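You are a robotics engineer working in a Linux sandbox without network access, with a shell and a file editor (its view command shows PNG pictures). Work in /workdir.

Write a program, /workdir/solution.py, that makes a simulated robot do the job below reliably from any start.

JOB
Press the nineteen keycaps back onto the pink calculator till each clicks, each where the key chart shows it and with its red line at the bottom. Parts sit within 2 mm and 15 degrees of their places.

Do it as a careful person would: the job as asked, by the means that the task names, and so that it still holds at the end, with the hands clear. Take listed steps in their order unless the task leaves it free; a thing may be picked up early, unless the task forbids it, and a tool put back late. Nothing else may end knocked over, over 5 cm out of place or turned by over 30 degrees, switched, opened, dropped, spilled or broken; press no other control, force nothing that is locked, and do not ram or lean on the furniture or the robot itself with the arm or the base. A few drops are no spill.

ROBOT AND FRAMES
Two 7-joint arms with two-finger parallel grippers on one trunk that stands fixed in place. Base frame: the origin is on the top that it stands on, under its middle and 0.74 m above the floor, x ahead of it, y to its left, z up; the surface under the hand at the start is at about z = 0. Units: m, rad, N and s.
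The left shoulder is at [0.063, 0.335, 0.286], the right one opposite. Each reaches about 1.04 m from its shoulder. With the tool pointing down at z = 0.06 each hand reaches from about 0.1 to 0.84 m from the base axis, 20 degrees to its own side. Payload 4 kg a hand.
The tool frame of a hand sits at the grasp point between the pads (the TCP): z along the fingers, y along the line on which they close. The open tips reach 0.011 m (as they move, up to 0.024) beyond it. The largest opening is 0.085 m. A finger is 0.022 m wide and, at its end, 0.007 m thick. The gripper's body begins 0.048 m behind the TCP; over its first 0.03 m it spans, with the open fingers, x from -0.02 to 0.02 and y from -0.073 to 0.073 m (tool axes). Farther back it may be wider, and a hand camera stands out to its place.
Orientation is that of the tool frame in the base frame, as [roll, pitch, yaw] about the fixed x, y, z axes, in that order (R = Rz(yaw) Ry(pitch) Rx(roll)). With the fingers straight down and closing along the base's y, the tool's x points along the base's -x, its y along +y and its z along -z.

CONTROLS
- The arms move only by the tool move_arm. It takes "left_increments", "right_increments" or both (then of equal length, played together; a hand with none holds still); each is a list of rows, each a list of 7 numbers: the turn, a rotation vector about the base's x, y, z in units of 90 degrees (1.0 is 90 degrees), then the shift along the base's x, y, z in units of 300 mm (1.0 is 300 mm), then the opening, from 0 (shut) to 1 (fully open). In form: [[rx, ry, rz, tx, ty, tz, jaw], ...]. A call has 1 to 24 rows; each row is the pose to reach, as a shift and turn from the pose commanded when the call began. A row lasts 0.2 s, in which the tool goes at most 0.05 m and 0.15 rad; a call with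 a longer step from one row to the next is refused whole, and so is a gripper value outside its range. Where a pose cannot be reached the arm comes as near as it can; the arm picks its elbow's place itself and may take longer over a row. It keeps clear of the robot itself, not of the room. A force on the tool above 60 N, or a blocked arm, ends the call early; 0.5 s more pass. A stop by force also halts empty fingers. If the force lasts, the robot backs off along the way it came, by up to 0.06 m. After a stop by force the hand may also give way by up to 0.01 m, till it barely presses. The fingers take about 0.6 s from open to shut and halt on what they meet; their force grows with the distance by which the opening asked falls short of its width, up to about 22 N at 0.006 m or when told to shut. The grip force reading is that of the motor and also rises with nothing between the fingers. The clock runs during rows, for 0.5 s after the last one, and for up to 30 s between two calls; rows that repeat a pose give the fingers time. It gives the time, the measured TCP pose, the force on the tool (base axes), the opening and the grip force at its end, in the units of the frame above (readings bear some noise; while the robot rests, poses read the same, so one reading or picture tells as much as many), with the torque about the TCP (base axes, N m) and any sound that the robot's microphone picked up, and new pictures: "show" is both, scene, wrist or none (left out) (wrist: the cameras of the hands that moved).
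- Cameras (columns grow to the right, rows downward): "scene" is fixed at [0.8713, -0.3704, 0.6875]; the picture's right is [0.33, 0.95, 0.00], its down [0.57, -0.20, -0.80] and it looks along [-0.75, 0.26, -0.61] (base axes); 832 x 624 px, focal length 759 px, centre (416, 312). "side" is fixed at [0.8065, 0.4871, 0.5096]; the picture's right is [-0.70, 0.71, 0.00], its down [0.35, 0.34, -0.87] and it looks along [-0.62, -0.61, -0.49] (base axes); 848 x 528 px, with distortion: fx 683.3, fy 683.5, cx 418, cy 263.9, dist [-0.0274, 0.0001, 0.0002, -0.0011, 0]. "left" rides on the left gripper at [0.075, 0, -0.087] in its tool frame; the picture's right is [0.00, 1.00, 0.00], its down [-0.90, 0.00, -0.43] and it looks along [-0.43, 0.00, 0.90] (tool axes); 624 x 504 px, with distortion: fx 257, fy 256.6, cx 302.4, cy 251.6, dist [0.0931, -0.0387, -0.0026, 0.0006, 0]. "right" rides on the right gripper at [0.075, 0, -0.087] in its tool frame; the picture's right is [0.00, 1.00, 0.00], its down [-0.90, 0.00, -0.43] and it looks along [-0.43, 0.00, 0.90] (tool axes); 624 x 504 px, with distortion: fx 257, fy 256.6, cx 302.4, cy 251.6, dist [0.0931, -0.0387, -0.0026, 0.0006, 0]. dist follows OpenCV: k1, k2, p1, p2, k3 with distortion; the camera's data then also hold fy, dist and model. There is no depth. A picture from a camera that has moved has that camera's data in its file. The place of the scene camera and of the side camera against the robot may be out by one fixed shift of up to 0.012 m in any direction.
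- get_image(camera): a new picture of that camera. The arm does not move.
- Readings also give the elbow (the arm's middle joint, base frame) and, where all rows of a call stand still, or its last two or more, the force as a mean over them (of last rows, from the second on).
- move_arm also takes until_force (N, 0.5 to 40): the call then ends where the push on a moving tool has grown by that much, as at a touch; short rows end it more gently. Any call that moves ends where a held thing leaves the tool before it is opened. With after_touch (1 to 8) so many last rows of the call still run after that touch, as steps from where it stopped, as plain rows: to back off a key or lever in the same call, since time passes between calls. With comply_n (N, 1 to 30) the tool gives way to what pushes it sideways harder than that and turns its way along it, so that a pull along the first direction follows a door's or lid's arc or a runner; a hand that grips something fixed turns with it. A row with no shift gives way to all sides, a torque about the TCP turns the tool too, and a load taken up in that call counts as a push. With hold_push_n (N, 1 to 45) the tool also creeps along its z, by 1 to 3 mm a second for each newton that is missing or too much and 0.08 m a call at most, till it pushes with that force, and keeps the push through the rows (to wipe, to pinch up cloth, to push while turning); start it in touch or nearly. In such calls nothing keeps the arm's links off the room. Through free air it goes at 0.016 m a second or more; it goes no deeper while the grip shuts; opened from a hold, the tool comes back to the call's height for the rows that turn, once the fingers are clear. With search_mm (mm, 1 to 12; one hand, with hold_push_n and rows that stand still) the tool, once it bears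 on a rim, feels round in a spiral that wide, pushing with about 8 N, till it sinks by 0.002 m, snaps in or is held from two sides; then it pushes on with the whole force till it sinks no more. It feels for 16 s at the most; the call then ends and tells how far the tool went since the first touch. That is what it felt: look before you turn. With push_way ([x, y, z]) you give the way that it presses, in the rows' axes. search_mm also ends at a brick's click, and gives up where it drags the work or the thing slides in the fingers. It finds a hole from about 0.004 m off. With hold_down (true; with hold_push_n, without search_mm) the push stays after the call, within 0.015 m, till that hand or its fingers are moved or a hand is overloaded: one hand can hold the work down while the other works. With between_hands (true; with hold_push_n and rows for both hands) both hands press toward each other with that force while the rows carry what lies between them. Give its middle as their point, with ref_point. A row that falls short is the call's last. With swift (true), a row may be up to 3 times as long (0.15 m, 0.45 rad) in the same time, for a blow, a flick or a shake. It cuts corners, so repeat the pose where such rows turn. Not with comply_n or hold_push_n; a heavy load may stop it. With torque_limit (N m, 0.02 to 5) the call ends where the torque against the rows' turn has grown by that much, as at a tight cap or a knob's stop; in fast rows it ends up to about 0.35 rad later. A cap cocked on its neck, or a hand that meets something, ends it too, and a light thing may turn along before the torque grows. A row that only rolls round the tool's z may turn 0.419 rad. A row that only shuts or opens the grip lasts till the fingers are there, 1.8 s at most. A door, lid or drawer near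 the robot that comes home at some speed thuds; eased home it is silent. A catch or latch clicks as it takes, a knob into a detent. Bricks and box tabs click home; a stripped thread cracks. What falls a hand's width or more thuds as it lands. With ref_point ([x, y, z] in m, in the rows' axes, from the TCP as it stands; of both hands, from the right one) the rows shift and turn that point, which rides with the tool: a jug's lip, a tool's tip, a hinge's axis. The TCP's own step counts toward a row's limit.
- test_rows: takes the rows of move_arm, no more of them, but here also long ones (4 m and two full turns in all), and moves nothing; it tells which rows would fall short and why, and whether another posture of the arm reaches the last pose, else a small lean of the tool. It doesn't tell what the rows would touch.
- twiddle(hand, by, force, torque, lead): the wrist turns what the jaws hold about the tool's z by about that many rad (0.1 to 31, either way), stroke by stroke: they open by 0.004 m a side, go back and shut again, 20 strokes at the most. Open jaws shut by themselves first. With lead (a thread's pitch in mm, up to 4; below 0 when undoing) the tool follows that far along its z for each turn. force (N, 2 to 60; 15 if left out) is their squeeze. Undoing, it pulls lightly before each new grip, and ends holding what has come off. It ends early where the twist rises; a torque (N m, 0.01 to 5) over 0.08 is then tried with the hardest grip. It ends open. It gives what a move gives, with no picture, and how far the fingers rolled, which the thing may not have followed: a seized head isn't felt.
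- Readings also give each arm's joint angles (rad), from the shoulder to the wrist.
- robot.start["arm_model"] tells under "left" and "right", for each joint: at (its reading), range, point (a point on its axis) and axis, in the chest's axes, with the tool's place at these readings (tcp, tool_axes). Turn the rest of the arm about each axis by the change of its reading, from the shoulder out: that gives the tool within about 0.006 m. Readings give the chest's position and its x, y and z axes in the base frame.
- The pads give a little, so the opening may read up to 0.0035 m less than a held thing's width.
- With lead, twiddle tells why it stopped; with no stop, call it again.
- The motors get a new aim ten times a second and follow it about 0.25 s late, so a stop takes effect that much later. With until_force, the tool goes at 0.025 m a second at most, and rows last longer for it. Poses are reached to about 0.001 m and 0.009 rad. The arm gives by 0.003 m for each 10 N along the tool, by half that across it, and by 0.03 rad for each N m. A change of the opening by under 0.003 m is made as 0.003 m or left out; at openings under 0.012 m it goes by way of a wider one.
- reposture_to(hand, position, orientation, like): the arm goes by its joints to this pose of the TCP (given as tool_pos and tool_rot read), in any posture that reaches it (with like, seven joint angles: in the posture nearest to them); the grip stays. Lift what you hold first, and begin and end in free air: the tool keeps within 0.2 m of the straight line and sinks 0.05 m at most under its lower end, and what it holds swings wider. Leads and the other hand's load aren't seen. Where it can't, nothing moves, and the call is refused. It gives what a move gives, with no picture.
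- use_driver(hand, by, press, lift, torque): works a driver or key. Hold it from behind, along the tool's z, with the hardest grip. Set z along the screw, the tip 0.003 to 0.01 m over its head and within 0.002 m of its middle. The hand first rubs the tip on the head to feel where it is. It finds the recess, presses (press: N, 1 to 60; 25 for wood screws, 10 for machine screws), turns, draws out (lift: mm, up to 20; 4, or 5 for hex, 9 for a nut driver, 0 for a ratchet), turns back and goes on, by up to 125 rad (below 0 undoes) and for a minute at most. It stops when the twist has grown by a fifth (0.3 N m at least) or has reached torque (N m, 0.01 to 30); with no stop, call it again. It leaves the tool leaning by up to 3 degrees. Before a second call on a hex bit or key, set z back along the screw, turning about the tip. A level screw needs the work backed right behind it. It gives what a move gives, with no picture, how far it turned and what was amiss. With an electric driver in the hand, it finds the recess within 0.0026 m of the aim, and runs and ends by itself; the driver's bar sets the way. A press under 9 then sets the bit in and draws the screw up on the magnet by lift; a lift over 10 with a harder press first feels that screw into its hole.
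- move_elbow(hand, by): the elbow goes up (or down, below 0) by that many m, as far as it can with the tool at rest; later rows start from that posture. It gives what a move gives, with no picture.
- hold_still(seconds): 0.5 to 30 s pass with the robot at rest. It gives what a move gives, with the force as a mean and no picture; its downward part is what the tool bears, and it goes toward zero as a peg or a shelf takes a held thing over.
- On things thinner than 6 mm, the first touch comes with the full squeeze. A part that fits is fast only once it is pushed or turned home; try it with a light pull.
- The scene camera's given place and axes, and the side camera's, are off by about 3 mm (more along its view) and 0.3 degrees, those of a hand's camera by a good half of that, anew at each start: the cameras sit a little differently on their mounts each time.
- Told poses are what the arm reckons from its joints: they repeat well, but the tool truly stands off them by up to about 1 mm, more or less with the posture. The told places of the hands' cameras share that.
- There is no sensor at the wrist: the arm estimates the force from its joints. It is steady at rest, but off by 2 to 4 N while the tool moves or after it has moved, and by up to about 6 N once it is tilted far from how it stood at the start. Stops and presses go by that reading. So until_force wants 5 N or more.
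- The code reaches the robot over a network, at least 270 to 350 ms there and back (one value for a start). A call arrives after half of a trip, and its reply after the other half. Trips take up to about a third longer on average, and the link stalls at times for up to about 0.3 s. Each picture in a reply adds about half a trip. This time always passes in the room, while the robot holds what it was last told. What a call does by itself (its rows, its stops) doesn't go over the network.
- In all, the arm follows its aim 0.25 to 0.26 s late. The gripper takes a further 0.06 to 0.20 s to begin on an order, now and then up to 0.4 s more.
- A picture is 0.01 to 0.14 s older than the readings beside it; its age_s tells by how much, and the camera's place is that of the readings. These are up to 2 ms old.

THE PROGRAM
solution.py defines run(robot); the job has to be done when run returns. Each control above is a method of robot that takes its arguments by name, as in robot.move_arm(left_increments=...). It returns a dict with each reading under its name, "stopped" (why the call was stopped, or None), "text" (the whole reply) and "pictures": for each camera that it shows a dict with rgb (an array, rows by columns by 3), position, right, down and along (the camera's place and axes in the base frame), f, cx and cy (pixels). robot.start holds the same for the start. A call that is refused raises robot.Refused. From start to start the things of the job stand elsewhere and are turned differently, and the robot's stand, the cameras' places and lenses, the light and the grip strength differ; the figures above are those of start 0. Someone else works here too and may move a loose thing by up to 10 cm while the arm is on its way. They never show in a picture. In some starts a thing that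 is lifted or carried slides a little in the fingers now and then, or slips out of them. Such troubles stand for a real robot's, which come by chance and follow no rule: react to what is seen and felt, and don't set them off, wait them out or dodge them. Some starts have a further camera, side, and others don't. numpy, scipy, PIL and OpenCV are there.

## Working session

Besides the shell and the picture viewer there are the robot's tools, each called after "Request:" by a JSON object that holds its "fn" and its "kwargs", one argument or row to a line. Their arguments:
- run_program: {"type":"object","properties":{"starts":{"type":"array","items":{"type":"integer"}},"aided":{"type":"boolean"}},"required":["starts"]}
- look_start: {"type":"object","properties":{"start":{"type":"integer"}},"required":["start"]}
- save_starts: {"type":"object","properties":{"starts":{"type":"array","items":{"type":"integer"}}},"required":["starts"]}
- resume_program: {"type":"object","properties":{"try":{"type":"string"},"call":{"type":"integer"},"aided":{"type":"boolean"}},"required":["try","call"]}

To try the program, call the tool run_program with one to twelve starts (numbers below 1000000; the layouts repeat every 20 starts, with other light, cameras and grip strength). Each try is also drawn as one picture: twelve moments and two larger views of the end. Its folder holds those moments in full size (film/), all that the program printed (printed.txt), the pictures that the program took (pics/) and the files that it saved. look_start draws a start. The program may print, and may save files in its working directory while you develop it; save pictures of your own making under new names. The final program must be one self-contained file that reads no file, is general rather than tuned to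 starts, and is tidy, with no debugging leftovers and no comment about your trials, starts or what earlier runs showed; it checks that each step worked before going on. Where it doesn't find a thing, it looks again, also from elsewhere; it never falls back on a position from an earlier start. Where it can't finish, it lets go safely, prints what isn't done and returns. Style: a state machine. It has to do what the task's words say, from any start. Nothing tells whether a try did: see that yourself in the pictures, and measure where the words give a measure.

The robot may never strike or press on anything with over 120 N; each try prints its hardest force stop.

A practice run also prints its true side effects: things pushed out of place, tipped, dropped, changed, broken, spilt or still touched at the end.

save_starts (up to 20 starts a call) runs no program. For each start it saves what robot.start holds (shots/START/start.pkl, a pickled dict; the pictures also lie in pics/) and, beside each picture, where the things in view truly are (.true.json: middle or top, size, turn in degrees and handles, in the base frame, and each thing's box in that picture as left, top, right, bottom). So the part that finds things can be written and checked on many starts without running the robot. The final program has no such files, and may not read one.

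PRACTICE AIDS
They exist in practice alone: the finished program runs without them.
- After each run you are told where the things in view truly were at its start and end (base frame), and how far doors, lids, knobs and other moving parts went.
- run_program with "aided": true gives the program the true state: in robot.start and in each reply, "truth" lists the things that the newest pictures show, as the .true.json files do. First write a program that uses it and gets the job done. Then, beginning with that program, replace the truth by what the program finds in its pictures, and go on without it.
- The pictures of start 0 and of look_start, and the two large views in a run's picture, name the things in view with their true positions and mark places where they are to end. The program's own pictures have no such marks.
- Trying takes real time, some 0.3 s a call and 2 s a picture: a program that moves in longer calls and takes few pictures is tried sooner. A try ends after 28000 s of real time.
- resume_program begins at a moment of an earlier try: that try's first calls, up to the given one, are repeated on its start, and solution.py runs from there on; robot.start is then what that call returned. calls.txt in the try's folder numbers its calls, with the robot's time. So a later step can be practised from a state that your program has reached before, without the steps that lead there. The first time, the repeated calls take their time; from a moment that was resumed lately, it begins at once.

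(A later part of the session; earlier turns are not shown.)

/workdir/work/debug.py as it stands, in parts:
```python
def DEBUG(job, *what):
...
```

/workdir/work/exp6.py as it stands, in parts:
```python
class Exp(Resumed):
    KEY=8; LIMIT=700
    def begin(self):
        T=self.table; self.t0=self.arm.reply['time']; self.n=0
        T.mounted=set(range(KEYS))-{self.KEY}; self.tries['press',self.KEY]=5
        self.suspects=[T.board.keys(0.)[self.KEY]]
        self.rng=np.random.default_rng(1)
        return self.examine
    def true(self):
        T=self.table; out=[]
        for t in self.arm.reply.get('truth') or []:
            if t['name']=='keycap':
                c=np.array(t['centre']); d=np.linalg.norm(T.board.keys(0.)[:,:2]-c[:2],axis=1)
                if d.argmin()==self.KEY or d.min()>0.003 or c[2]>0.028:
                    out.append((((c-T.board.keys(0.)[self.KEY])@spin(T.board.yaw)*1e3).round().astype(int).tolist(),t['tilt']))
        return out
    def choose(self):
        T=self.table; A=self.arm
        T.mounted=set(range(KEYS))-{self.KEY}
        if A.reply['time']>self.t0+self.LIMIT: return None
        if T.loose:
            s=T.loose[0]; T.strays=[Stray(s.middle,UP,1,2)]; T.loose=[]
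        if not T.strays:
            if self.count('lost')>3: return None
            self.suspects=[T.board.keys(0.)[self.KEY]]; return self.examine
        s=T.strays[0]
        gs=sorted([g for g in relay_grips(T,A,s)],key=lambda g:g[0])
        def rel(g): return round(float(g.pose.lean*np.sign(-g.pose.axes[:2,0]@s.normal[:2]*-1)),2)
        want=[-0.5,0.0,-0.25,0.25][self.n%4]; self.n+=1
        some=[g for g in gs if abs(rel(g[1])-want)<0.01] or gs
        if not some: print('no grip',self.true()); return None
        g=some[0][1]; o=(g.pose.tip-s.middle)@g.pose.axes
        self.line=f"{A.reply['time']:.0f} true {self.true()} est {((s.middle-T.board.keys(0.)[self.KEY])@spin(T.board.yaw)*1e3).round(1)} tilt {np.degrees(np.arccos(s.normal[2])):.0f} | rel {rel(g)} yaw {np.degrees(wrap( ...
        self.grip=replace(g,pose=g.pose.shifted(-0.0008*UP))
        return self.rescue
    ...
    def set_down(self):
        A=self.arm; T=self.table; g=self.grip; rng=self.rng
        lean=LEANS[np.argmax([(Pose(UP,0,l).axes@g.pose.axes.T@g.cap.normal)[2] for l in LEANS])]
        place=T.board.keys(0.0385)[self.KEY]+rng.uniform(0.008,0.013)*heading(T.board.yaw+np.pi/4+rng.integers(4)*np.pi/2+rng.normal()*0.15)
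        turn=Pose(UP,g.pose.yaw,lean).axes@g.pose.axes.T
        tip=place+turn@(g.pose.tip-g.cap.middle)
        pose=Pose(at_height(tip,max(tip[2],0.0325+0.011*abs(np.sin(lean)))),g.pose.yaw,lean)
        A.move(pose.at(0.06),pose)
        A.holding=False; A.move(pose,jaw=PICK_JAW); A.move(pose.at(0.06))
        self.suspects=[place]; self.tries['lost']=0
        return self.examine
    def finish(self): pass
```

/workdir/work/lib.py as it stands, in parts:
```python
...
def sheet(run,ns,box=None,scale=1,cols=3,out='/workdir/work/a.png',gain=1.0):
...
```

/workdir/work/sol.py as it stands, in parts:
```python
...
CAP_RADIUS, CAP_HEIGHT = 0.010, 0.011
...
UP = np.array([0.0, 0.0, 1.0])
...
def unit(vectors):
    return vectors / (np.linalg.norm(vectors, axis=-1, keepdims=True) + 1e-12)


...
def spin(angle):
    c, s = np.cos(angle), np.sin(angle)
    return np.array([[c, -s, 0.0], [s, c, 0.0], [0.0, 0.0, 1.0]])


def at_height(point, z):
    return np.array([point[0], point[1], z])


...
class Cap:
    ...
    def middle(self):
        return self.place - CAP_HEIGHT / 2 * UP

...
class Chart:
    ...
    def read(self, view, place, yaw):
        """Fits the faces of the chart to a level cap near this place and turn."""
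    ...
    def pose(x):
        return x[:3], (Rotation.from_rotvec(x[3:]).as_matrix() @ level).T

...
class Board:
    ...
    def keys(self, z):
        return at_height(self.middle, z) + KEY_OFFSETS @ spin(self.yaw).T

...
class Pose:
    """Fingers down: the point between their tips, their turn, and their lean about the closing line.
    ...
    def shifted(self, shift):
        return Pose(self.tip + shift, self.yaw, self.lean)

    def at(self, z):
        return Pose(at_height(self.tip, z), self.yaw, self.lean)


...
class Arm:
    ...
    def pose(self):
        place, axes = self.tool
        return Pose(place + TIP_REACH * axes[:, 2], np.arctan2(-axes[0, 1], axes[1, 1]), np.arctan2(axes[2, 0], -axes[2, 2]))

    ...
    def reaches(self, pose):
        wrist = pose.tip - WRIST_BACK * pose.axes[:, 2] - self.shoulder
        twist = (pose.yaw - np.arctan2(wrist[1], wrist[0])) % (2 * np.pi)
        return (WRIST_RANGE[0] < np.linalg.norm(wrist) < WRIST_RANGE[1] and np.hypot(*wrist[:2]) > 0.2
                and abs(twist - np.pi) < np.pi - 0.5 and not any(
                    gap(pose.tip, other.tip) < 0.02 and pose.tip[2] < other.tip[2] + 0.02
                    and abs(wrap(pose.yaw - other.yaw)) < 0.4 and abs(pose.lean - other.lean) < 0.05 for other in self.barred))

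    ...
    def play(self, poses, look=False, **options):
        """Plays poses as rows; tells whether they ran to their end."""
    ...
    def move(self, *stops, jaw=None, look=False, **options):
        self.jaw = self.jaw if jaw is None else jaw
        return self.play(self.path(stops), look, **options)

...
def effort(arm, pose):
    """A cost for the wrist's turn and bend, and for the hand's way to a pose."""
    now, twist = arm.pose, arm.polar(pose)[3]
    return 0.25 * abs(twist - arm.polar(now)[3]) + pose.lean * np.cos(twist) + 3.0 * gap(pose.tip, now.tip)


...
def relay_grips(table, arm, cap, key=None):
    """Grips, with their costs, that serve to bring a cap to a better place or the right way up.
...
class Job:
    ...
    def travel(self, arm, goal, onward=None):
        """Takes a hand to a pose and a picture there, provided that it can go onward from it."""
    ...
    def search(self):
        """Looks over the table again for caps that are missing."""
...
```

Request:
{"fn": "resume_program", "kwargs": {
  "try": "017_start23",
  "call": 456,
  "aided": true
}}

```text
start 23: the program ran to its end; ended at 884 s after 56 calls; force stops 0; side effects: none; picture: runs/019_start23/film.png
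truly, at the start (base frame, m): desk calculator middle [0.23, 0.03, 0.018], turned -90.0 degrees; keycap middle [0.175, -0.079, 0.006], turned -100.0 degrees; keycap middle [0.234, 0.148, 0.006], turned -113.0 degrees; keycap middle [0.266, 0.244, 0.006], turned -79.0 degrees; keycap middle [0.286, -0.094, 0.006], turned 175.0 degrees; keycap middle [0.247, 0.286, 0.006], turned -88.0 degrees; keycap middle [0.172, 0.169, 0.006], turned -116.0 degrees; keycap middle [0.193, 0.405, 0.006], turned -59.0 degrees; keycap middle [0.18, -0.125, 0.006], turned -69.0 degrees; keycap middle [0.285, 0.133, 0.006], turned -71.0 degrees; keycap middle [0.29, 0.184, 0.006], turned -12.0 degrees; keycap middle [0.182, 0.244, 0.006], turned -87.0 degrees; keycap middle [0.188, -0.174, 0.006], turned -20.0 degrees; keycap middle [0.286, 0.377, 0.006], turned 115.0 degrees; keycap middle [0.306, -0.195, 0.006], turned -63.0 degrees; keycap middle [0.223, -0.098, 0.006], turned -120.0 degrees
truly, at the end (base frame, m): desk calculator middle [0.231, 0.03, 0.018], turned -89.0 degrees; keycap middle [0.25, 0.058, 0.026], turned -90.0 degrees; keycap middle [0.25, 0.031, 0.026], turned -89.0 degrees; keycap middle [0.251, 0.004, 0.026], turned -89.0 degrees; keycap middle [0.251, -0.023, 0.026], turned -87.0 degrees; keycap middle [0.222, 0.084, 0.026], turned -89.0 degrees; keycap middle [0.223, 0.057, 0.026], turned -87.0 degrees; keycap middle [0.223, 0.03, 0.026], turned -88.0 degrees; keycap middle [0.215, 0.013, 0.026], turned -131.0 degrees; keycap middle [0.224, -0.024, 0.026], turned -90.0 degrees; keycap middle [0.195, 0.084, 0.026], turned -89.0 degrees; keycap middle [0.196, 0.057, 0.026], turned -91.0 degrees; keycap middle [0.196, 0.03, 0.026], turned -89.0 degrees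; keycap middle [0.197, 0.003, 0.026], turned -89.0 degrees; keycap middle [0.197, -0.024, 0.026], turned -88.0 degrees; keycap middle [0.169, 0.083, 0.026], turned -90.0 degrees
783 true [([-9, 7, 26], 35)] est [-8.   7.2 25. ] tilt 35 | rel -0.0 yaw 120 off [ 0.  -6.2] weak 12.3 best -0.0 -> miss
811 true [([-9, 8, 26], 31)] est [-8.8  8.3 24.9] tilt 31 | rel -0.0 yaw 120 off [ 0.  -6.3] weak 13.6 best -0.0 -> miss
840 true [([-10, 9, 26], 28)] est [-9.2  8.9 25.2] tilt 28 | rel -0.25 yaw 120 off [14.  -5.2] weak 13.8 best -0.0 -> miss
870 true [([-9, 8, 26], 29)] est [-8.3  8.8 25.6] tilt 27 | rel 0.25 yaw 135 off [-0.  -6.1] weak 11.5 best -0.0 -> miss
```

```bash
cd /workdir; grep "down\|shut\|test\|barred" runs/019_start23/debug.txt | cut -c1-150; python3 - <<'EOF'
import pickle,json,glob
f=sorted(glob.glob('/workdir/shots/3/pics/*.true.json'))[0]
print(open(f).read()[:900])
EOF
```

```text
 792.8 l down [0.3 0.9 0.1] | #5 [216.9  10.6  30.5] tw3.24 q7 -0.30 ln-0.01 op30.0 key None R 0 19   
 794.3 l shut 0.0 | #5 [217.3   9.2  34.6] tw3.24 q7 -0.29 ln0.00 op0.0 key None R 0 19   
 821.8 l down [0.3 0.7 0. ] | #9 [216.3  11.4  30.4] tw3.24 q7 -0.30 ln-0.00 op30.0 key None R 0 19   
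 823.3 l shut 0.0 | #9 [217.5  10.5  33.6] tw3.24 q7 -0.29 ln0.00 op0.0 key None R 0 19   
 850.7 l down [ 0.6  1.  -0.1] | #13 [222.6   1.8  32.9] tw3.24 q7 -0.26 ln0.25 op30.0 key None R 0 19   
 852.3 l shut 0.0 | #13 [223.2   2.1  35.3] tw3.24 q7 -0.26 ln0.25 op0.0 key None R 0 19   
 879.5 l down [ 0.3  0.6 -0.1] | #17 [216.2   9.2  30.7] tw3.51 q7 -0.29 ln-0.25 op30.0 key None R 0 19   
 881.0 l shut 0.0 | #17 [218.    7.7  34.1] tw3.51 q7 -0.28 ln-0.25 op0.0 key None R 0 19   
{"time_s": 0.0, "things": [{"name": "desk calculator", "centre": [0.23, 0.03, 0.018], "size": [0.148, 0.16, 0.036], "yaw": -90.0, "tilt": 0, "foot_top_z": [0.0, 0.036], "box": [232, -56, 400, 134]}, {"name": "keycap", "centre": [0.175, -0.079, 0.006], "size": [0.02, 0.02, 0.011], "yaw": -100.0, "tilt": 0, "foot_top_z": [0.0, 0.011], "box": [184, -49, 209, -14]}, {"name": "keycap", "centre": [0.234, 0.148, 0.006], "size": [0.02, 0.02, 0.011], "yaw": -113.0, "tilt": 0, "foot_top_z": [0.0, 0.011], "box": [417, 34, 441, 63]}, {"name": "keycap", "centre": [0.266, 0.244, 0.006], "size": [0.02, 0.02, 0.011], "yaw": -79.0, "tilt": 0, "foot_top_z": [0.0, 0.011], "box": [500, 71, 527, 96]}, {"name": "keycap", "centre": [0.286, -0.094, 0.006], "size": [0.02, 0.02, 0.011], "yaw": 175.0, "tilt": 0, "foot_top_z": [0.0, 0.011], "box": [191, 97, 214, 119]}, {"name": "keycap", "centre": [0.247, 0.286, 0.
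```

```bash
cd /workdir/work && python3 - <<'EOF'
s=open('exp6.py').read()
s=s.replace("""        gs=sorted([g for g in relay_grips(T,A,s)],key=lambda g:g[0])
""","""        self.tries['lost']=0
        gs=sorted([g for a in self.arms for g in relay_grips(T,a,s)],key=lambda g:g[0])
""")
s=s.replace("""        want=[-0.5,0.0,-0.25,0.25][self.n%4]; self.n+=1
        some=[g for g in gs if abs(rel(g[1])-want)<0.01] or gs
""","""        want=self.PLAN[self.n%len(self.PLAN)]
        tilted=abs(s.normal[2])<0.96 and s.middle[2]<0.029
        self.n+=tilted
        if tilted and want=='N':
            print(f"{A.reply['time']:.0f} true {self.true()} est {((s.middle-T.board.keys(0.)[self.KEY])@spin(T.board.yaw)*1e3).round(1)} NUDGE")
            return self.nudge
        some=tilted and [g for g in gs if abs(rel(g[1])-want)<0.01] or gs
""")
s=s.replace("KEY=8; LIMIT=700","KEY=8; LIMIT=500; PLAN=[-0.5,'N',-0.7,'N']")
s=s.replace("""    def finish(self): pass""","""    def nudge(self):
        T=self.table; A=self.arm; s=T.strays.pop()
        n=s.normal*np.sign(s.normal[2]); down=unit(at_height(n,0.))
        top=s.middle+CAP_HEIGHT/2*n+CAP_RADIUS*unit(UP-n[2]*n)
        key=T.board.keys(0.)[self.KEY]
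        start=Pose(at_height(top,max(top[2]-0.001,0.033)),A.pose.yaw)
        end=start.shifted(at_height(key-s.middle,0.))
        self.travel(A,start.at(0.05)); A.move(start.at(0.05),jaw=0.)
        A.move(start); DEBUG(self,'touch',((A.pose.tip-start.tip)*1e3).round(1))
        A.play([start.shifted((end.tip-start.tip)*k/5) for k in range(1,6)],look=True); DEBUG(self,'dragged',((A.pose.tip-end.tip)*1e3).round(1),self.true())
        A.move(end.at(0.05))
        self.suspects=[key]
        return self.examine
    def finish(self): pass""")
open('exp6.py','w').write(s)
EOF
python3 mkres.py 017_start23 exp6.py && cd .. && python3 -c "import solution"; rm -rf __pycache__
```

```text
(no output)
```

Request:
{"fn": "resume_program", "kwargs": {
  "try": "017_start23",
  "call": 456,
  "aided": true
}}

```text
start 23: the program ran to its end; ended at 1285 s after 259 calls; force stops 0; side effects: none; picture: runs/020_start23/film.png
truly, at the start (base frame, m): desk calculator middle [0.23, 0.03, 0.018], turned -90.0 degrees; keycap middle [0.175, -0.079, 0.006], turned -100.0 degrees; keycap middle [0.234, 0.148, 0.006], turned -113.0 degrees; keycap middle [0.266, 0.244, 0.006], turned -79.0 degrees; keycap middle [0.286, -0.094, 0.006], turned 175.0 degrees; keycap middle [0.247, 0.286, 0.006], turned -88.0 degrees; keycap middle [0.172, 0.169, 0.006], turned -116.0 degrees; keycap middle [0.193, 0.405, 0.006], turned -59.0 degrees; keycap middle [0.18, -0.125, 0.006], turned -69.0 degrees; keycap middle [0.285, 0.133, 0.006], turned -71.0 degrees; keycap middle [0.29, 0.184, 0.006], turned -12.0 degrees; keycap middle [0.182, 0.244, 0.006], turned -87.0 degrees; keycap middle [0.188, -0.174, 0.006], turned -20.0 degrees; keycap middle [0.286,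 0.377, 0.006], turned 115.0 degrees; keycap middle [0.306, -0.195, 0.006], turned -63.0 degrees; keycap middle [0.223, -0.098, 0.006], turned -120.0 degrees
truly, at the end (base frame, m): desk calculator middle [0.206, 0.029, 0.018], turned -96.0 degrees; keycap middle [0.227, 0.054, 0.026], turned -97.0 degrees; keycap middle [0.225, 0.027, 0.026], turned -96.0 degrees; keycap middle [0.222, 0.0, 0.026], turned -96.0 degrees; keycap middle [0.219, -0.027, 0.026], turned -94.0 degrees; keycap middle [0.203, 0.084, 0.026], turned -96.0 degrees; keycap middle [0.201, 0.057, 0.026], turned -94.0 degrees; keycap middle [0.198, 0.03, 0.026], turned -95.0 degrees; keycap middle [0.189, 0.011, 0.026], turned -127.0 degrees; keycap middle [0.192, -0.024, 0.026], turned -97.0 degrees; keycap middle [0.177, 0.087, 0.026], turned -96.0 degrees; keycap middle [0.174, 0.06, 0.026], turned -98.0 degrees; keycap middle [0.171, 0.033, 0.026], turned -96.0 degrees; keycap middle [0.168, 0.006, 0.026], turned -96.0 degrees; keycap middle [0.165, -0.021, 0.026], turned -95.0 degrees; keycap middle [0.15, 0.089, 0.026], turned -97.0 degrees
783 true [([-9, 7, 26], 35)] est [-8.4  7.  24.7] tilt 34 | rel -0.5 yaw 135 off [16.   3.7] weak 15.4 best -0.0 -> miss
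818 true [([-8, 9, 26], 29)] est [-8.8  8.6 24.9] NUDGE
841 true [([-6, 7, 26], 36)] est [-7.2  7.3 24.8] tilt 36 | rel -0.7 yaw 135 off [16.  -4.2] weak 15.9 best -0.0 -> miss
867 true [([-6, 7, 26], 37)] est [-6.6  7.3 25.4] NUDGE
889 true [([-7, 7, 26], 35)] est [-7.7  7.1 25.1] tilt 38 | rel -0.5 yaw 120 off [14.  -5.3] weak 14.6 best -0.0 -> miss
914 true [([-7, 8, 26], 32)] est [-7.9  7.6 24.5] NUDGE
940 true [([-6, 6, 26], 37)] est [-6.8  6.4 25.6] tilt 38 | rel -0.7 yaw 135 off [15.  4.] weak 10.8 best -0.0 -> miss
967 true [([-7, 7, 26], 33)] est [-7.8  7.4 24.5] NUDGE
990 true [([-6, 7, 26], 36)] est [-6.7  7.3 25.8] tilt 35 | rel -0.5 yaw 135 off [15.  4.] weak 11.0 best -0.0 -> miss
1016 true [([-7, 8, 26], 29)] est [-7.8  8.5 25.1] NUDGE
1039 true [([-8, 8, 27], 26)] est [-8.8  8.5 25.3] tilt 22 | rel -0.7 yaw 135 off [16.  -3.4] weak 15.9 best -0.0 -> miss
1066 true [([-7, 7, 26], 32)] est [-7.9  7.4 24.5] NUDGE
1088 true [([-7, 7, 26], 35)] est [-7.7  6.8 25. ] tilt 34 | rel -0.5 yaw 135 off [15.  -4.9] weak 14.5 best -0.0 -> miss
1115 true [([-7, 7, 26], 32)] est [-7.8  7.9 24.6] NUDGE
1137 true [([-6, 6, 27], 34)] est [-6.8  5.5 26. ] tilt 33 | rel -0.7 yaw 135 off [15.  4.] weak 9.8 best -0.0 -> miss
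1164 true [([-7, 8, 26], 34)] est [-7.9  7.4 25.1] NUDGE
1187 true [([-7, 7, 26], 37)] est [-7.9  6.4 25.3] tilt 38 | rel -0.5 yaw 135 off [15.   3.9] weak 10.3 best -0.0 -> miss
1212 true [([-7, 7, 26], 36)] est [-7.5  6.5 25.7] NUDGE
1235 true [([-6, 7, 26], 36)] est [-7.2  7.4 24.6] tilt 35 | rel -0.7 yaw 150 off [15.  -4.9] weak 17.2 best -0.0 -> miss
1262 true [([-6, 8, 26], 37)] est [-6.1  8.  25. ] NUDGE
```

```bash
cd /workdir; grep "down\|shut\|touch\|dragged" runs/020_start23/debug.txt | cut -c1-130 | head -32; cd work; python3 -c "
from lib import *
import re
ns=[int(re.search(r'#(\d+)',l)[1]) for l in open('/workdir/runs/020_start23/debug.txt') if 'dragged' in l][:3]
sheet('020_start23',[n-1 for n in ns]+ns,(200,200,420,400),2,3)
"
```

```text
 801.7 r down [-0.9 -1.4  0.2] | #5 [226.7  -2.7  28.5] tw1.27 q7 -2.89 ln0.50 op30.0 key None R 0 19   
 803.2 r shut 0.0 | #5 [226.6  -3.5  29.9] tw1.27 q7 -2.89 ln0.50 op0.0 key None R 0 19   
 826.5 r touch [-0.9 -0.9  1.2] | #9 [212.6   5.   34.6] tw4.34 q7 0.05 ln0.00 op0.0 key None R 0 19   
 828.5 r dragged [-1.4 -0.7  2. ] [([-4, 4, 30], 1)] | #10 [220.9  -3.5  35.4] tw4.37 q7 0.08 ln0.00 op0.0 key None R 0 19   
 850.9 r down [-0.6 -1.4  0.9] | #14 [217.9   1.5  38.3] tw1.22 q7 -2.89 ln0.70 op30.0 key None R 0 19   
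 852.4 r shut 0.0 | #14 [217.1   1.1  38.9] tw1.22 q7 -2.89 ln0.70 op0.0 key None R 0 19   
 874.7 r touch [-0.6 -0.9  1.3] | #18 [219.4   7.1  35.9] tw4.36 q7 0.14 ln0.00 op0.0 key None R 0 19   
 876.7 r dragged [-1.1 -1.2  1. ] [([-4, 2, 31], 0)] | #19 [225.5  -0.6  35.6] tw4.38 q7 0.16 ln0.00 op0.0 key None R 0 19   
 898.3 r down [-0.7 -0.6  0.9] | #23 [219.3   1.7  36.6] tw0.96 q7 -2.84 ln0.50 op30.0 key None R 0 19   
 899.9 r shut 0.0 | #23 [218.2   0.8  38. ] tw0.96 q7 -2.84 ln0.50 op0.0 key None R 0 19   
 922.6 r touch [-0.8 -1.2  1.4] | #27 [211.7   1.4  34.8] tw4.08 q7 -0.09 ln0.00 op0.0 key None R 0 19   
 924.7 r dragged [-1.6  0.5  1.9] [([-3, 5, 30], 0)] | #28 [218.9  -4.5  35.3] tw4.11 q7 -0.07 ln0.01 op0.0 key None R 0 19   
 950.5 r down [-0.3 -1.1  0.9] | #32 [220.   -4.8  32.3] tw1.24 q7 -2.72 ln0.70 op30.0 key None R 0 19   
 952.0 r shut 0.0 | #32 [219.2  -5.8  32.4] tw1.24 q7 -2.72 ln0.70 op0.0 key None R 0 19   
 975.2 r touch [-0.1 -1.3  1.7] | #36 [201.8   6.8  35.2] tw4.31 q7 0.23 ln0.00 op0.0 key None R 0 19   
 977.3 r dragged [-1.3  0.6  1.8] [([-4, 5, 30], 1)] | #37 [208.    0.9  35.3] tw4.34 q7 0.25 ln0.01 op0.0 key None R 0 19   
1000.0 r down [-0.2 -1.2  0.2] | #41 [ 2.102e+02 -2.000e-01  2.890e+01] tw1.15 q7 -2.66 ln0.50 op30.0 key None R 0 19   
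1001.6 r shut 0.0 | #41 [209.8  -0.5  29.6] tw1.15 q7 -2.66 ln0.50 op0.0 key None R 0 19   
1024.3 r touch [-0.1 -1.4  1. ] | #45 [198.2   8.7  34.7] tw4.31 q7 0.21 ln-0.00 op0.0 key None R 0 19   
1026.4 r dragged [-0.2 -0.3  1.4] [([-6, 8, 29], 5)] | #46 [205.2   0.7  35.1] tw4.34 q7 0.23 ln-0.00 op0.0 key None R 0 19   
1049.4 r down [-0.  -0.8  0.2] | #50 [200.4   6.   37.6] tw1.10 q7 -2.72 ln0.70 op30.0 key None R 0 19   
1050.9 r shut 0.0 | #50 [199.3   6.1  38.6] tw1.10 q7 -2.72 ln0.70 op0.0 key None R 0 19   
1073.8 r touch [-0.6 -1.1  1.4] | #54 [189.1   0.4  35. ] tw4.29 q7 0.19 ln0.00 op0.0 key None R 0 19   
1076.0 r dragged [-1.5  0.3  1.6] [([-3, 5, 30], 1)] | #55 [195.6  -6.1  35.2] tw4.31 q7 0.21 ln0.01 op0.0 key None R 0 19   
1098.2 r down [-0.5 -0.9  0.2] | #59 [193.8  -3.9  35.9] tw1.10 q7 -2.67 ln0.50 op30.0 key None R 0 19   
1099.9 r shut 0.0 | #59 [192.6  -3.4  37.3] tw1.10 q7 -2.68 ln0.50 op0.0 key None R 0 19   
1122.6 r touch [-0.3 -0.9  1.2] | #63 [187.1  -1.7  34.7] tw4.28 q7 0.19 ln-0.00 op0.0 key None R 0 19   
1124.6 r dragged [-1.1  0.1  1.8] [([-3, 5, 30], 1)] | #64 [193.6  -9.   35.3] tw4.31 q7 0.20 ln0.00 op0.0 key None R 0 19   
1147.6 r down [-0.3 -0.6  0.2] | #68 [194.5 -10.1  31.9] tw1.12 q7 -2.74 ln0.70 op30.0 key None R 0 19   
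1149.1 r shut 0.0 | #68 [194.9 -11.4  32.3] tw1.13 q7 -2.75 ln0.70 op0.0 key None R 0 19   
1172.8 r touch [-0.9 -1.2  0.6] | #72 [179.7  -0.8  34.9] tw4.27 q7 0.17 ln0.00 op0.0 key None R 0 19   
1174.9 r dragged [-0.5 -1.1  1. ] [([-4, 5, 30], 1)] | #73 [187.3  -8.7  35.3] tw4.29 q7 0.19 ln0.00 op0.0 key None R 0 19   
```

View /workdir/work/a.png

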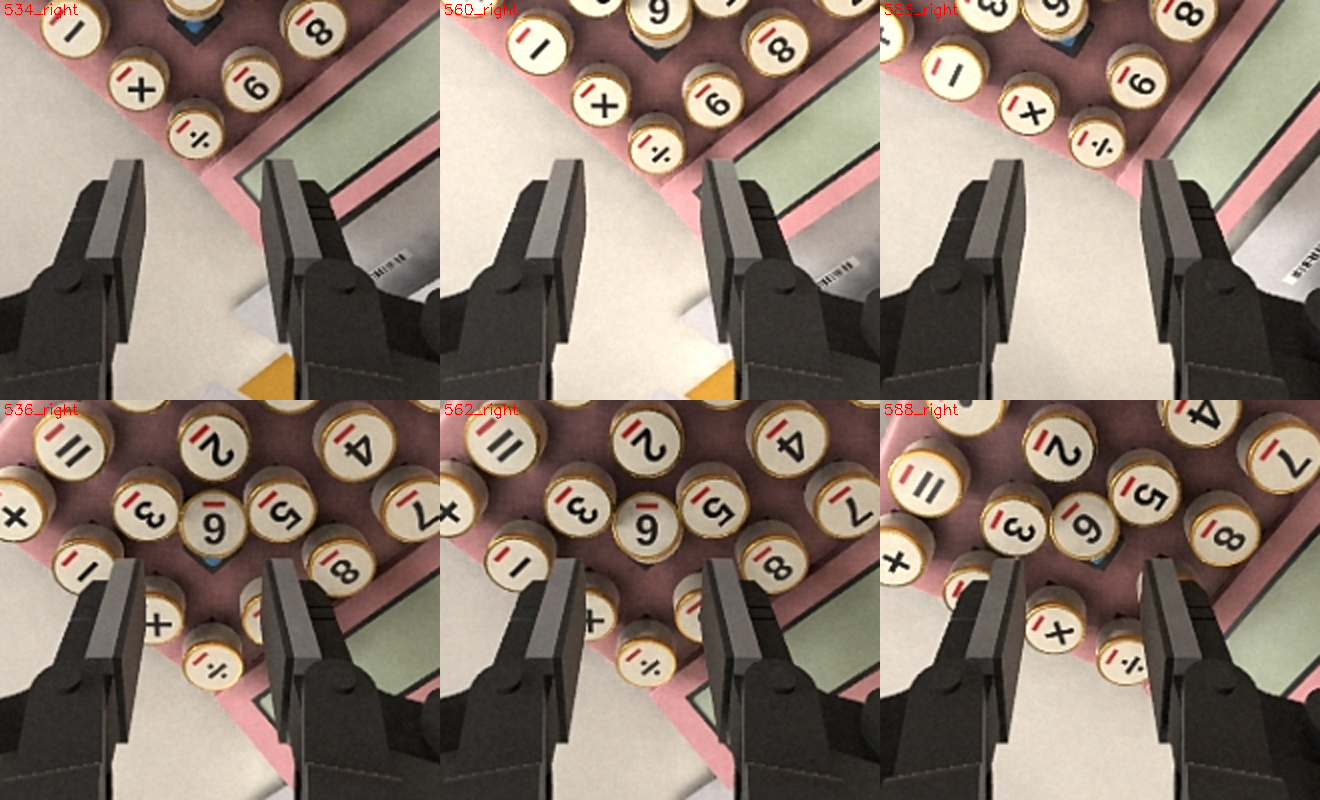

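```bash
cd /workdir/work && python3 - <<'EOF'
s=open('exp6.py').read()
s=s.replace("LIMIT=500; PLAN=[-0.5,'N',-0.7,'N']","LIMIT=700; PLAN=['N']")
s=s.replace("max(top[2]-0.001,0.033)","max(top[2]-0.001,0.0335)")
s=s.replace("end=start.shifted(at_height(key-s.middle,0.))","way=at_height(key-s.middle,0.); end=start.shifted(way+0.007*unit(way))")
s=s.replace("DEBUG(self,'dragged',((A.pose.tip-end.tip)*1e3).round(1),self.true())","print('    dragged',((A.pose.tip-end.tip)*1e3).round(1),round(A.pose.tip[2]*1e3,1),self.true(),(T.board.middle*1e3).round())")
s=s.replace("self.grip=replace(g,pose=g.pose.shifted(-0.0008*UP))","self.grip=g")
open('exp6.py','w').write(s)
EOF
python3 mkres.py 017_start23 exp6.py && cd .. && python3 -c "import solution"; rm -rf __pycache__
```

```text
(no output)
```

Request:
{"fn": "resume_program", "kwargs": {
  "try": "017_start23",
  "call": 456,
  "aided": true
}}

```text
start 23: the program ran to its end; ended at 1478 s after 382 calls; force stops 0; side effects: none; picture: runs/021_start23/film.png
truly, at the start (base frame, m): desk calculator middle [0.23, 0.03, 0.018], turned -90.0 degrees; keycap middle [0.175, -0.079, 0.006], turned -100.0 degrees; keycap middle [0.234, 0.148, 0.006], turned -113.0 degrees; keycap middle [0.266, 0.244, 0.006], turned -79.0 degrees; keycap middle [0.286, -0.094, 0.006], turned 175.0 degrees; keycap middle [0.247, 0.286, 0.006], turned -88.0 degrees; keycap middle [0.172, 0.169, 0.006], turned -116.0 degrees; keycap middle [0.193, 0.405, 0.006], turned -59.0 degrees; keycap middle [0.18, -0.125, 0.006], turned -69.0 degrees; keycap middle [0.285, 0.133, 0.006], turned -71.0 degrees; keycap middle [0.29, 0.184, 0.006], turned -12.0 degrees; keycap middle [0.182, 0.244, 0.006], turned -87.0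 degrees; keycap middle [0.188, -0.174, 0.006], turned -20.0 degrees; keycap middle [0.286, 0.377, 0.006], turned 115.0 degrees; keycap middle [0.306, -0.195, 0.006], turned -63.0 degrees; keycap middle [0.223, -0.098, 0.006], turned -120.0 degrees
truly, at the end (base frame, m): desk calculator middle [0.231, 0.032, 0.018], turned -90.0 degrees; keycap middle [0.25, 0.059, 0.026], turned -90.0 degrees; keycap middle [0.25, 0.032, 0.026], turned -89.0 degrees; keycap middle [0.25, 0.005, 0.026], turned -90.0 degrees; keycap middle [0.25, -0.022, 0.026], turned -88.0 degrees; keycap middle [0.223, 0.086, 0.026], turned -90.0 degrees; keycap middle [0.223, 0.059, 0.026], turned -88.0 degrees; keycap middle [0.223, 0.032, 0.026], turned -89.0 degrees; keycap middle [0.231, -0.002, 0.026], turned -167.0 degrees; keycap middle [0.223, -0.022, 0.026], turned -91.0 degrees; keycap middle [0.196, 0.086, 0.026], turned -90.0 degrees; keycap middle [0.196, 0.059, 0.026], turned -92.0 degrees; keycap middle [0.196, 0.032, 0.026], turned -90.0 degrees; keycap middle [0.196, 0.005, 0.026], turned -89.0 degrees; keycap middle [0.196, -0.022, 0.026], turned -88.0 degrees; keycap middle [0.169, 0.086, 0.026], turned -91.0 degrees
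GE
    dragged [ 0.3  0.3 -0. ] 33.8 [([-7, 7, 26], 37)] [211.  30.   0.]
1049 true [([-7, 7, 26], 37)] est [-6.4  7.5 25.8] NUDGE
    dragged [-0.2  0.1 -0.8] 34.3 [([-8, 7, 26], 36)] [211.  30.   0.]
1071 true [([-8, 7, 26], 36)] est [-7.4  7.3 26. ] NUDGE
    dragged [ 0.1  0.4 -0.5] 34.6 [([-7, 7, 26], 37)] [211.  30.   0.]
1093 true [([-7, 7, 26], 37)] est [-5.9  7.  25.6] NUDGE
    dragged [ 0.7  0.4 -0.3] 34.7 [([-2, 1, 34], 33)] [211.  30.   0.]
1115 true [([-8, 7, 26], 34)] est [-8.1  7.  25.9] NUDGE
    dragged [-0.5  0.4 -0.9] 34.2 [([-7, 6, 26], 37)] [211.  30.   0.]
1138 true [([-7, 6, 26], 37)] est [-6.6  6.6 25.8] NUDGE
    dragged [-0.1  0.3 -0.2] 35.0 [([-8, 6, 26], 35)] [211.  29.   0.]
1161 true [([-8, 6, 26], 35)] est [-7.8  7.1 25.9] NUDGE
    dragged [-0.9  0.2 -0.7] 34.3 [([-3, 3, 33], 18)] [211.  30.   0.]
1184 true [([-7, 7, 26], 37)] est [-6.5  7.3 25.2] NUDGE
    dragged [-0.3 -0.2 -0.4] 34.0 [([-7, 7, 26], 35)] [211.  30.   0.]
1206 true [([-7, 7, 26], 35)] est [-6.6  7.7 25.8] NUDGE
    dragged [-0.5  0.5  0.1] 35.3 [([-7, 7, 26], 35)] [211.  30.   0.]
1229 true [([-7, 7, 26], 35)] est [-7.2  7.3 25.2] NUDGE
    dragged [-0.6 -0.2 -0.3] 34.0 [([-3, 2, 35], 37)] [211.  30.   0.]
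1252 true [([-1, 5, 27], 34)] est [-0.2  5.5 27. ] NUDGE
    dragged [-0.5  0.8 -0.2] 36.1 [([-1, 6, 27], 34)] [211.  30.   0.]
1274 true [([-1, 6, 27], 34)] est [-0.1  5.8 26.6] NUDGE
    dragged [ 0.1  0.2 -0.1] 35.9 [([-1, 6, 27], 34)] [211.  30.   0.]
1296 true [([-1, 6, 27], 34)] est [-0.1  5.4 26.8] NUDGE
    dragged [-0.7  0.3 -0.4] 35.8 [([-1, 4, 30], 5)] [211.  30.   0.]
1318 true [([-1, 6, 27], 33)] est [-0.2  5.6 27.4] NUDGE
    dragged [-0.4  0.4  0. ] 36.6 [([-1, 5, 27], 33)] [211.  30.   0.]
1340 true [([-1, 5, 27], 33)] est [-0.4  5.4 26.4] NUDGE
    dragged [-0.8  0.4  0.2] 35.8 [([-1, 0, 32], 24)] [211.  30.   0.]
1363 true [([-1, 6, 27], 34)] est [ 0.2  5.7 26.5] NUDGE
    dragged [-0.3  0.4 -0.4] 35.5 [([-2, 3, 30], 2)] [211.  29.   0.]
1384 true [([-1, 5, 27], 33)] est [-0.3  5.6 27.1] NUDGE
    dragged [-0.7  0.5 -0.1] 36.1 [([-1, 5, 28], 32)] [211.  30.   0.]
1406 true [([-1, 5, 28], 32)] est [-0.3  5.8 26.8] NUDGE
    dragged [-0.9  0.  -0.1] 35.7 [([-1, 0, 32], 27)] [211.  30.   0.]
1428 true [([0, 0, 27], 0)] est [-0.1 -0.2 25.8] tilt 4 | rel -0.5 yaw -135 off [-6.  -0.6] weak 1.0 best -0.5 -> HELD 19.9
1455 true [([7, -7, 26], 37)] est [ 7.7 -6.7 25.9] NUDGE
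    dragged [-0.4 -0.  -0. ] 35.4 [([8, -7, 26], 34)] [209.  32.   0.]
```

```bash
cd /workdir; head -24 runs/021_start23/printed.txt | cut -c1-150; grep "touch" runs/021_start23/debug.txt | cut -c1-110 | head -14
```

```text
783 true [([-9, 8, 26], 35)] est [-8.2  7.1 24.7] NUDGE
    dragged [ 0.4  0.4 -0.5] 33.3 [([-8, 8, 26], 35)] [211.  29.   0.]
805 true [([-8, 7, 26], 35)] est [-7.6  7.3 25.2] NUDGE
    dragged [-0.2  0.6 -0.2] 34.2 [([-7, 7, 26], 37)] [211.  30.   0.]
827 true [([-7, 7, 26], 37)] est [-6.8  6.6 25.6] NUDGE
    dragged [-0.   0.7 -0.6] 34.3 [([-8, 7, 26], 33)] [211.  30.   0.]
850 true [([-8, 7, 26], 33)] est [-8.1  7.5 25.2] NUDGE
    dragged [ 0.4  0.7 -0.3] 34.0 [([-3, 2, 35], 36)] [211.  30.   0.]
871 true [([-8, 7, 26], 37)] est [-7.1  7.2 26.3] NUDGE
    dragged [-0.2  0.3 -0.4] 35.2 [([-9, 8, 26], 31)] [211.  30.   0.]
893 true [([-9, 8, 26], 31)] est [-8.7  8.4 24.8] NUDGE
    dragged [-0.2  0.5  0.1] 33.6 [([-3, 1, 35], 45)] [211.  30.   0.]
915 true [([-7, 7, 26], 34)] est [-7.3  7.6 24.7] NUDGE
    dragged [ 0.1  0.3 -0.4] 33.5 [([-8, 8, 26], 30)] [211.  30.   0.]
937 true [([-9, 8, 26], 30)] est [-8.4  8.3 25. ] NUDGE
    dragged [-0.4  0.9 -0.1] 33.6 [([-7, 7, 26], 37)] [211.  30.   0.]
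959 true [([-7, 7, 26], 37)] est [-6.9  7.2 25. ] NUDGE
    dragged [-0.3  0.9 -0.8] 33.3 [([-8, 8, 26], 32)] [211.  30.   0.]
982 true [([-8, 8, 26], 32)] est [-7.8  8.3 25.6] NUDGE
    dragged [ 0.2  0.4 -0.4] 34.2 [([-8, 7, 26], 34)] [211.  30.   0.]
1004 true [([-8, 7, 26], 34)] est [-7.4  7.2 25. ] NUDGE
    dragged [ 0.1  0.6 -0.2] 34.0 [([-4, 2, 35], 36)] [211.  30.   0.]
1026 true [([-7, 7, 26], 36)] est [-6.9  7.5 24.5] NUDGE
    dragged [ 0.3  0.3 -0. ] 33.8 [([-7, 7, 26], 37)] [211.  30.   0.]
 790.4 l touch [ 1.3 -1.   1.2] | #5 [220.1   3.8  35. ] tw1.65 q7 0.90 ln-0.01 op0.0  0 19   
 813.0 l touch [0.3 0.3 0.8] | #10 [221.    6.5  35.2] tw4.79 q7 -1.45 ln-0.00 op0.0  0 19   
 835.1 l touch [0.3 0.5 0.4] | #15 [221.5   6.7  35.3] tw1.65 q7 0.92 ln-0.00 op0.0  0 19   
 857.1 l touch [0.1 0.9 0.4] | #20 [219.8   6.9  34.7] tw4.78 q7 -1.43 ln-0.00 op0.0  0 19   
 879.0 l touch [0.5 0.3 0.2] | #25 [222.    7.6  35.8] tw1.64 q7 0.90 ln-0.01 op0.0  0 19   
 900.6 l touch [0.  1.1 1. ] | #30 [219.3   7.2  34.5] tw4.79 q7 -1.46 ln-0.00 op0.0  0 19   
 922.6 l touch [0.1 0.5 1. ] | #35 [221.1   7.5  34.9] tw1.64 q7 0.91 ln-0.00 op0.0  0 19   
 944.8 l touch [-0.5  0.6  0.6] | #40 [219.8   7.5  34.3] tw4.79 q7 -1.44 ln-0.01 op0.0  0 19   
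 967.2 l touch [-0.1  0.   1.2] | #45 [221.1   6.   35.3] tw1.65 q7 0.92 ln-0.00 op0.0  0 19   
 989.8 l touch [-0.6  0.2  0.4] | #50 [220.4   7.4  35. ] tw4.79 q7 -1.44 ln-0.00 op0.0  0 19   
1011.9 l touch [ 0.2 -0.2  0.8] | #55 [220.8   5.9  35. ] tw1.65 q7 0.89 ln-0.00 op0.0  0 19   
1034.8 l touch [0.1 0.1 1.5] | #60 [221.7   7.3  35.3] tw4.79 q7 -1.45 ln-0.00 op0.0  0 19   
1057.0 l touch [-0.2  0.1  0.5] | #65 [222.2   7.6  35.6] tw1.64 q7 0.91 ln-0.00 op0.0  0 19   
1078.6 l touch [-0.3  0.3  0.2] | #70 [220.9   6.5  35.3] tw4.78 q7 -1.44 ln-0.00 op0.0  0 19   
```

```bash
cd /workdir/work && python3 - <<'EOF'
s=open('exp6.py').read()
i=s.index("        start=Pose(at_height(top"); j=s.index("        self.travel(A,start.at(0.05))")
s=s[:i]+"""        way=unit(at_height(key-s.middle,0.)); y0=np.arctan2(way[1],way[0])
        start=min((p for p in (Pose(at_height(top-0.008*way,0.0338),y0+k) for k in (0,np.pi)) if A.reaches(p)),key=lambda p:effort(A,p))
        end=Pose(at_height(key+0.004*way,0.0338),start.yaw)
"""+s[j:]
s=s.replace("LIMIT=700","LIMIT=450")
open('exp6.py','w').write(s)
EOF
python3 mkres.py 017_start23 exp6.py && cd .. && python3 -c "import solution"; rm -rf __pycache__
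```

```text
(no output)
```

Request:
{"fn": "resume_program", "kwargs": {
  "try": "017_start23",
  "call": 456,
  "aided": true
}}

```text
start 23: the program ran to its end; ended at 1223 s after 219 calls; force stops 0; side effects: none; picture: runs/022_start23/film.png
truly, at the start (base frame, m): desk calculator middle [0.23, 0.03, 0.018], turned -90.0 degrees; keycap middle [0.175, -0.079, 0.006], turned -100.0 degrees; keycap middle [0.234, 0.148, 0.006], turned -113.0 degrees; keycap middle [0.266, 0.244, 0.006], turned -79.0 degrees; keycap middle [0.286, -0.094, 0.006], turned 175.0 degrees; keycap middle [0.247, 0.286, 0.006], turned -88.0 degrees; keycap middle [0.172, 0.169, 0.006], turned -116.0 degrees; keycap middle [0.193, 0.405, 0.006], turned -59.0 degrees; keycap middle [0.18, -0.125, 0.006], turned -69.0 degrees; keycap middle [0.285, 0.133, 0.006], turned -71.0 degrees; keycap middle [0.29, 0.184, 0.006], turned -12.0 degrees; keycap middle [0.182, 0.244, 0.006], turned -87.0 degrees; keycap middle [0.188, -0.174, 0.006], turned -20.0 degrees; keycap middle [0.286, 0.377, 0.006], turned 115.0 degrees; keycap middle [0.306, -0.195, 0.006], turned -63.0 degrees; keycap middle [0.223, -0.098, 0.006], turned -120.0 degrees
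truly, at the end (base frame, m): desk calculator middle [0.231, 0.031, 0.018], turned -89.0 degrees; keycap middle [0.249, 0.058, 0.026], turned -90.0 degrees; keycap middle [0.25, 0.031, 0.026], turned -89.0 degrees; keycap middle [0.25, 0.004, 0.026], turned -89.0 degrees; keycap middle [0.25, -0.023, 0.026], turned -88.0 degrees; keycap middle [0.222, 0.085, 0.026], turned -90.0 degrees; keycap middle [0.222, 0.058, 0.026], turned -87.0 degrees; keycap middle [0.223, 0.031, 0.026], turned -89.0 degrees; keycap middle [0.236, -0.008, 0.026], turned 131.0 degrees; keycap middle [0.223, -0.023, 0.026], turned -90.0 degrees; keycap middle [0.195, 0.085, 0.026], turned -89.0 degrees; keycap middle [0.195, 0.058, 0.026], turned -91.0 degrees; keycap middle [0.196, 0.031, 0.026], turned -90.0 degrees; keycap middle [0.196, 0.004, 0.026], turned -89.0 degrees; keycap middle [0.196, -0.023, 0.026], turned -88.0 degrees; keycap middle [0.168, 0.084, 0.026], turned -90.0 degrees
783 true [([-9, 7, 26], 35)] est [-7.8  6.9 25.2] NUDGE
    dragged [-0.8  0.5  0.9] 34.7 [([1, 0, 29], 7)] [211.  29.   0.]
810 true [([-1, -1, 29], 1)] est [ 0.  -0.1 28.9] tilt 2 | rel 0.25 yaw 135 off [3. 0.] weak 0.5 best 0.25 -> HELD 19.9
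842 true [([8, -9, 26], 31)] est [ 8.3 -8.6 26.1] NUDGE
    dragged [ 0.4 -0.8  0.6] 34.4 [([1, 0, 29], 1)] [211.  29.   0.]
869 true [([0, 0, 29], 3)] est [ 0.4  0.2 28.4] tilt 6 | rel -0.25 yaw 45 off [ 4.  -0.4] weak 0.6 best -0.25 -> miss
892 true [([0, 0, 29], 3)] est [ 0.3 -0.  29.1] tilt 8 | rel -0.25 yaw -135 off [-4.   0.2] weak 0.5 best -0.25 -> HELD 19.9
919 true [([13, -12, 26], 90)] est [ 14.1 -11.4  24.7] NUDGE
    dragged [ 0.9 -1.1  3.4] 37.2 [([6, -11, 29], 98)] [211.  30.   0.]
947 true [([12, -14, 26], 90)] est [ 12.5 -13.2  25.4] NUDGE
    dragged [ 3.8 -4.1  5.1] 38.9 [([9, -5, 30], 78)] [210.  30.   0.]
975 true [([13, -11, 26], 90)] est [ 13.9 -10.8  26. ] NUDGE
    dragged [ 3.3 -4.8  4.9] 38.7 [([8, -6, 30], 89)] [211.  30.   0.]
1003 true [([14, -12, 26], 90)] est [ 14.1 -11.1  26. ] NUDGE
    dragged [-0.3  0.3 -0.5] 33.3 [([13, -13, 26], 90)] [210.  30.   0.]
1031 true [([13, -13, 26], 90)] est [ 13.6 -12.3  24.7] NUDGE
    dragged [ 3.5 -3.1  4.5] 38.3 [([6, -9, 29], 98)] [210.  31.   0.]
1059 true [([12, -13, 26], 90)] est [ 13.1 -12.8  25.2] NUDGE
    dragged [ 2.4 -2.9  4. ] 37.8 [([6, -10, 29], 94)] [210.  31.   0.]
1087 true [([11, -14, 26], 90)] est [ 11.8 -13.   25.8] NUDGE
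    dragged [ 2.9 -4.6  5.5] 39.3 [([9, -7, 30], 78)] [209.  31.   0.]
1114 true [([13, -12, 26], 90)] est [ 13.6 -12.3  25.7] NUDGE
    dragged [-0.4  0.4 -1. ] 32.8 [([13, -13, 26], 90)] [210.  31.   0.]
1142 true [([13, -13, 26], 90)] est [ 13.3 -12.7  25.9] NUDGE
    dragged [ 2.  -3.9  4.7] 38.5 [([8, -7, 29], 90)] [210.  31.   0.]
1169 true [([12, -12, 26], 90)] est [ 13.3 -12.1  25. ] NUDGE
    dragged [-0.   0.5 -0.7] 33.1 [([12, -13, 26], 90)] [209.  31.   0.]
1196 true [([13, -13, 26], 90)] est [ 12.9 -12.7  25.6] NUDGE
    dragged [ 2.6 -3.6  4.9] 38.7 [([9, -7, 29], 86)] [209.  31.   0.]
```

```bash
cd /workdir; awk '$1>868 && $1<895' runs/022_start23/debug.txt | cut -c1-190
```

```text
 869.2 l strays 3 [([225.0, 3.0, 28.0], [0.07, 0.08, 0.99], 1.03)] | #18 [243.1  20.8  75. ] tw1.83 q7 0.97 ln-0.00 op30.0 key None R 0 19   
 869.2 l choose | #18 [243.1  20.8  75. ] tw1.83 q7 0.97 ln-0.00 op30.0 key None R 0 19   
 869.2 l rescue | #18 [243.1  20.8  75. ] tw1.83 q7 0.97 ln-0.00 op30.0 key None R 0 19   
 878.5 l down [0.4 1.7 2.9] | #19 [223.1   2.2  32.6] tw1.93 q7 1.19 ln0.24 op30.0 key None R 0 19   
 880.7 l choose | #19 [229.3   7.5  65.2] tw1.90 q7 1.23 ln0.25 op30.0 key None R 0 19   
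 880.7 l examine | #19 [229.3   7.5  65.2] tw1.90 q7 1.23 ln0.25 op30.0 key None R 0 19   
 892.1 l strays 3 [([225.0, 3.0, 29.0], [0.1, 0.09, 0.99], 0.98)] | #22 [207.5 -14.7  74.8] tw5.11 q7 -1.62 ln-0.00 op30.0 key None R 0 19   
 892.1 l choose | #22 [207.5 -14.7  74.8] tw5.11 q7 -1.62 ln-0.00 op30.0 key None R 0 19   
 892.1 l rescue | #22 [207.5 -14.7  74.8] tw5.11 q7 -1.62 ln-0.00 op30.0 key None R 0 19   
```

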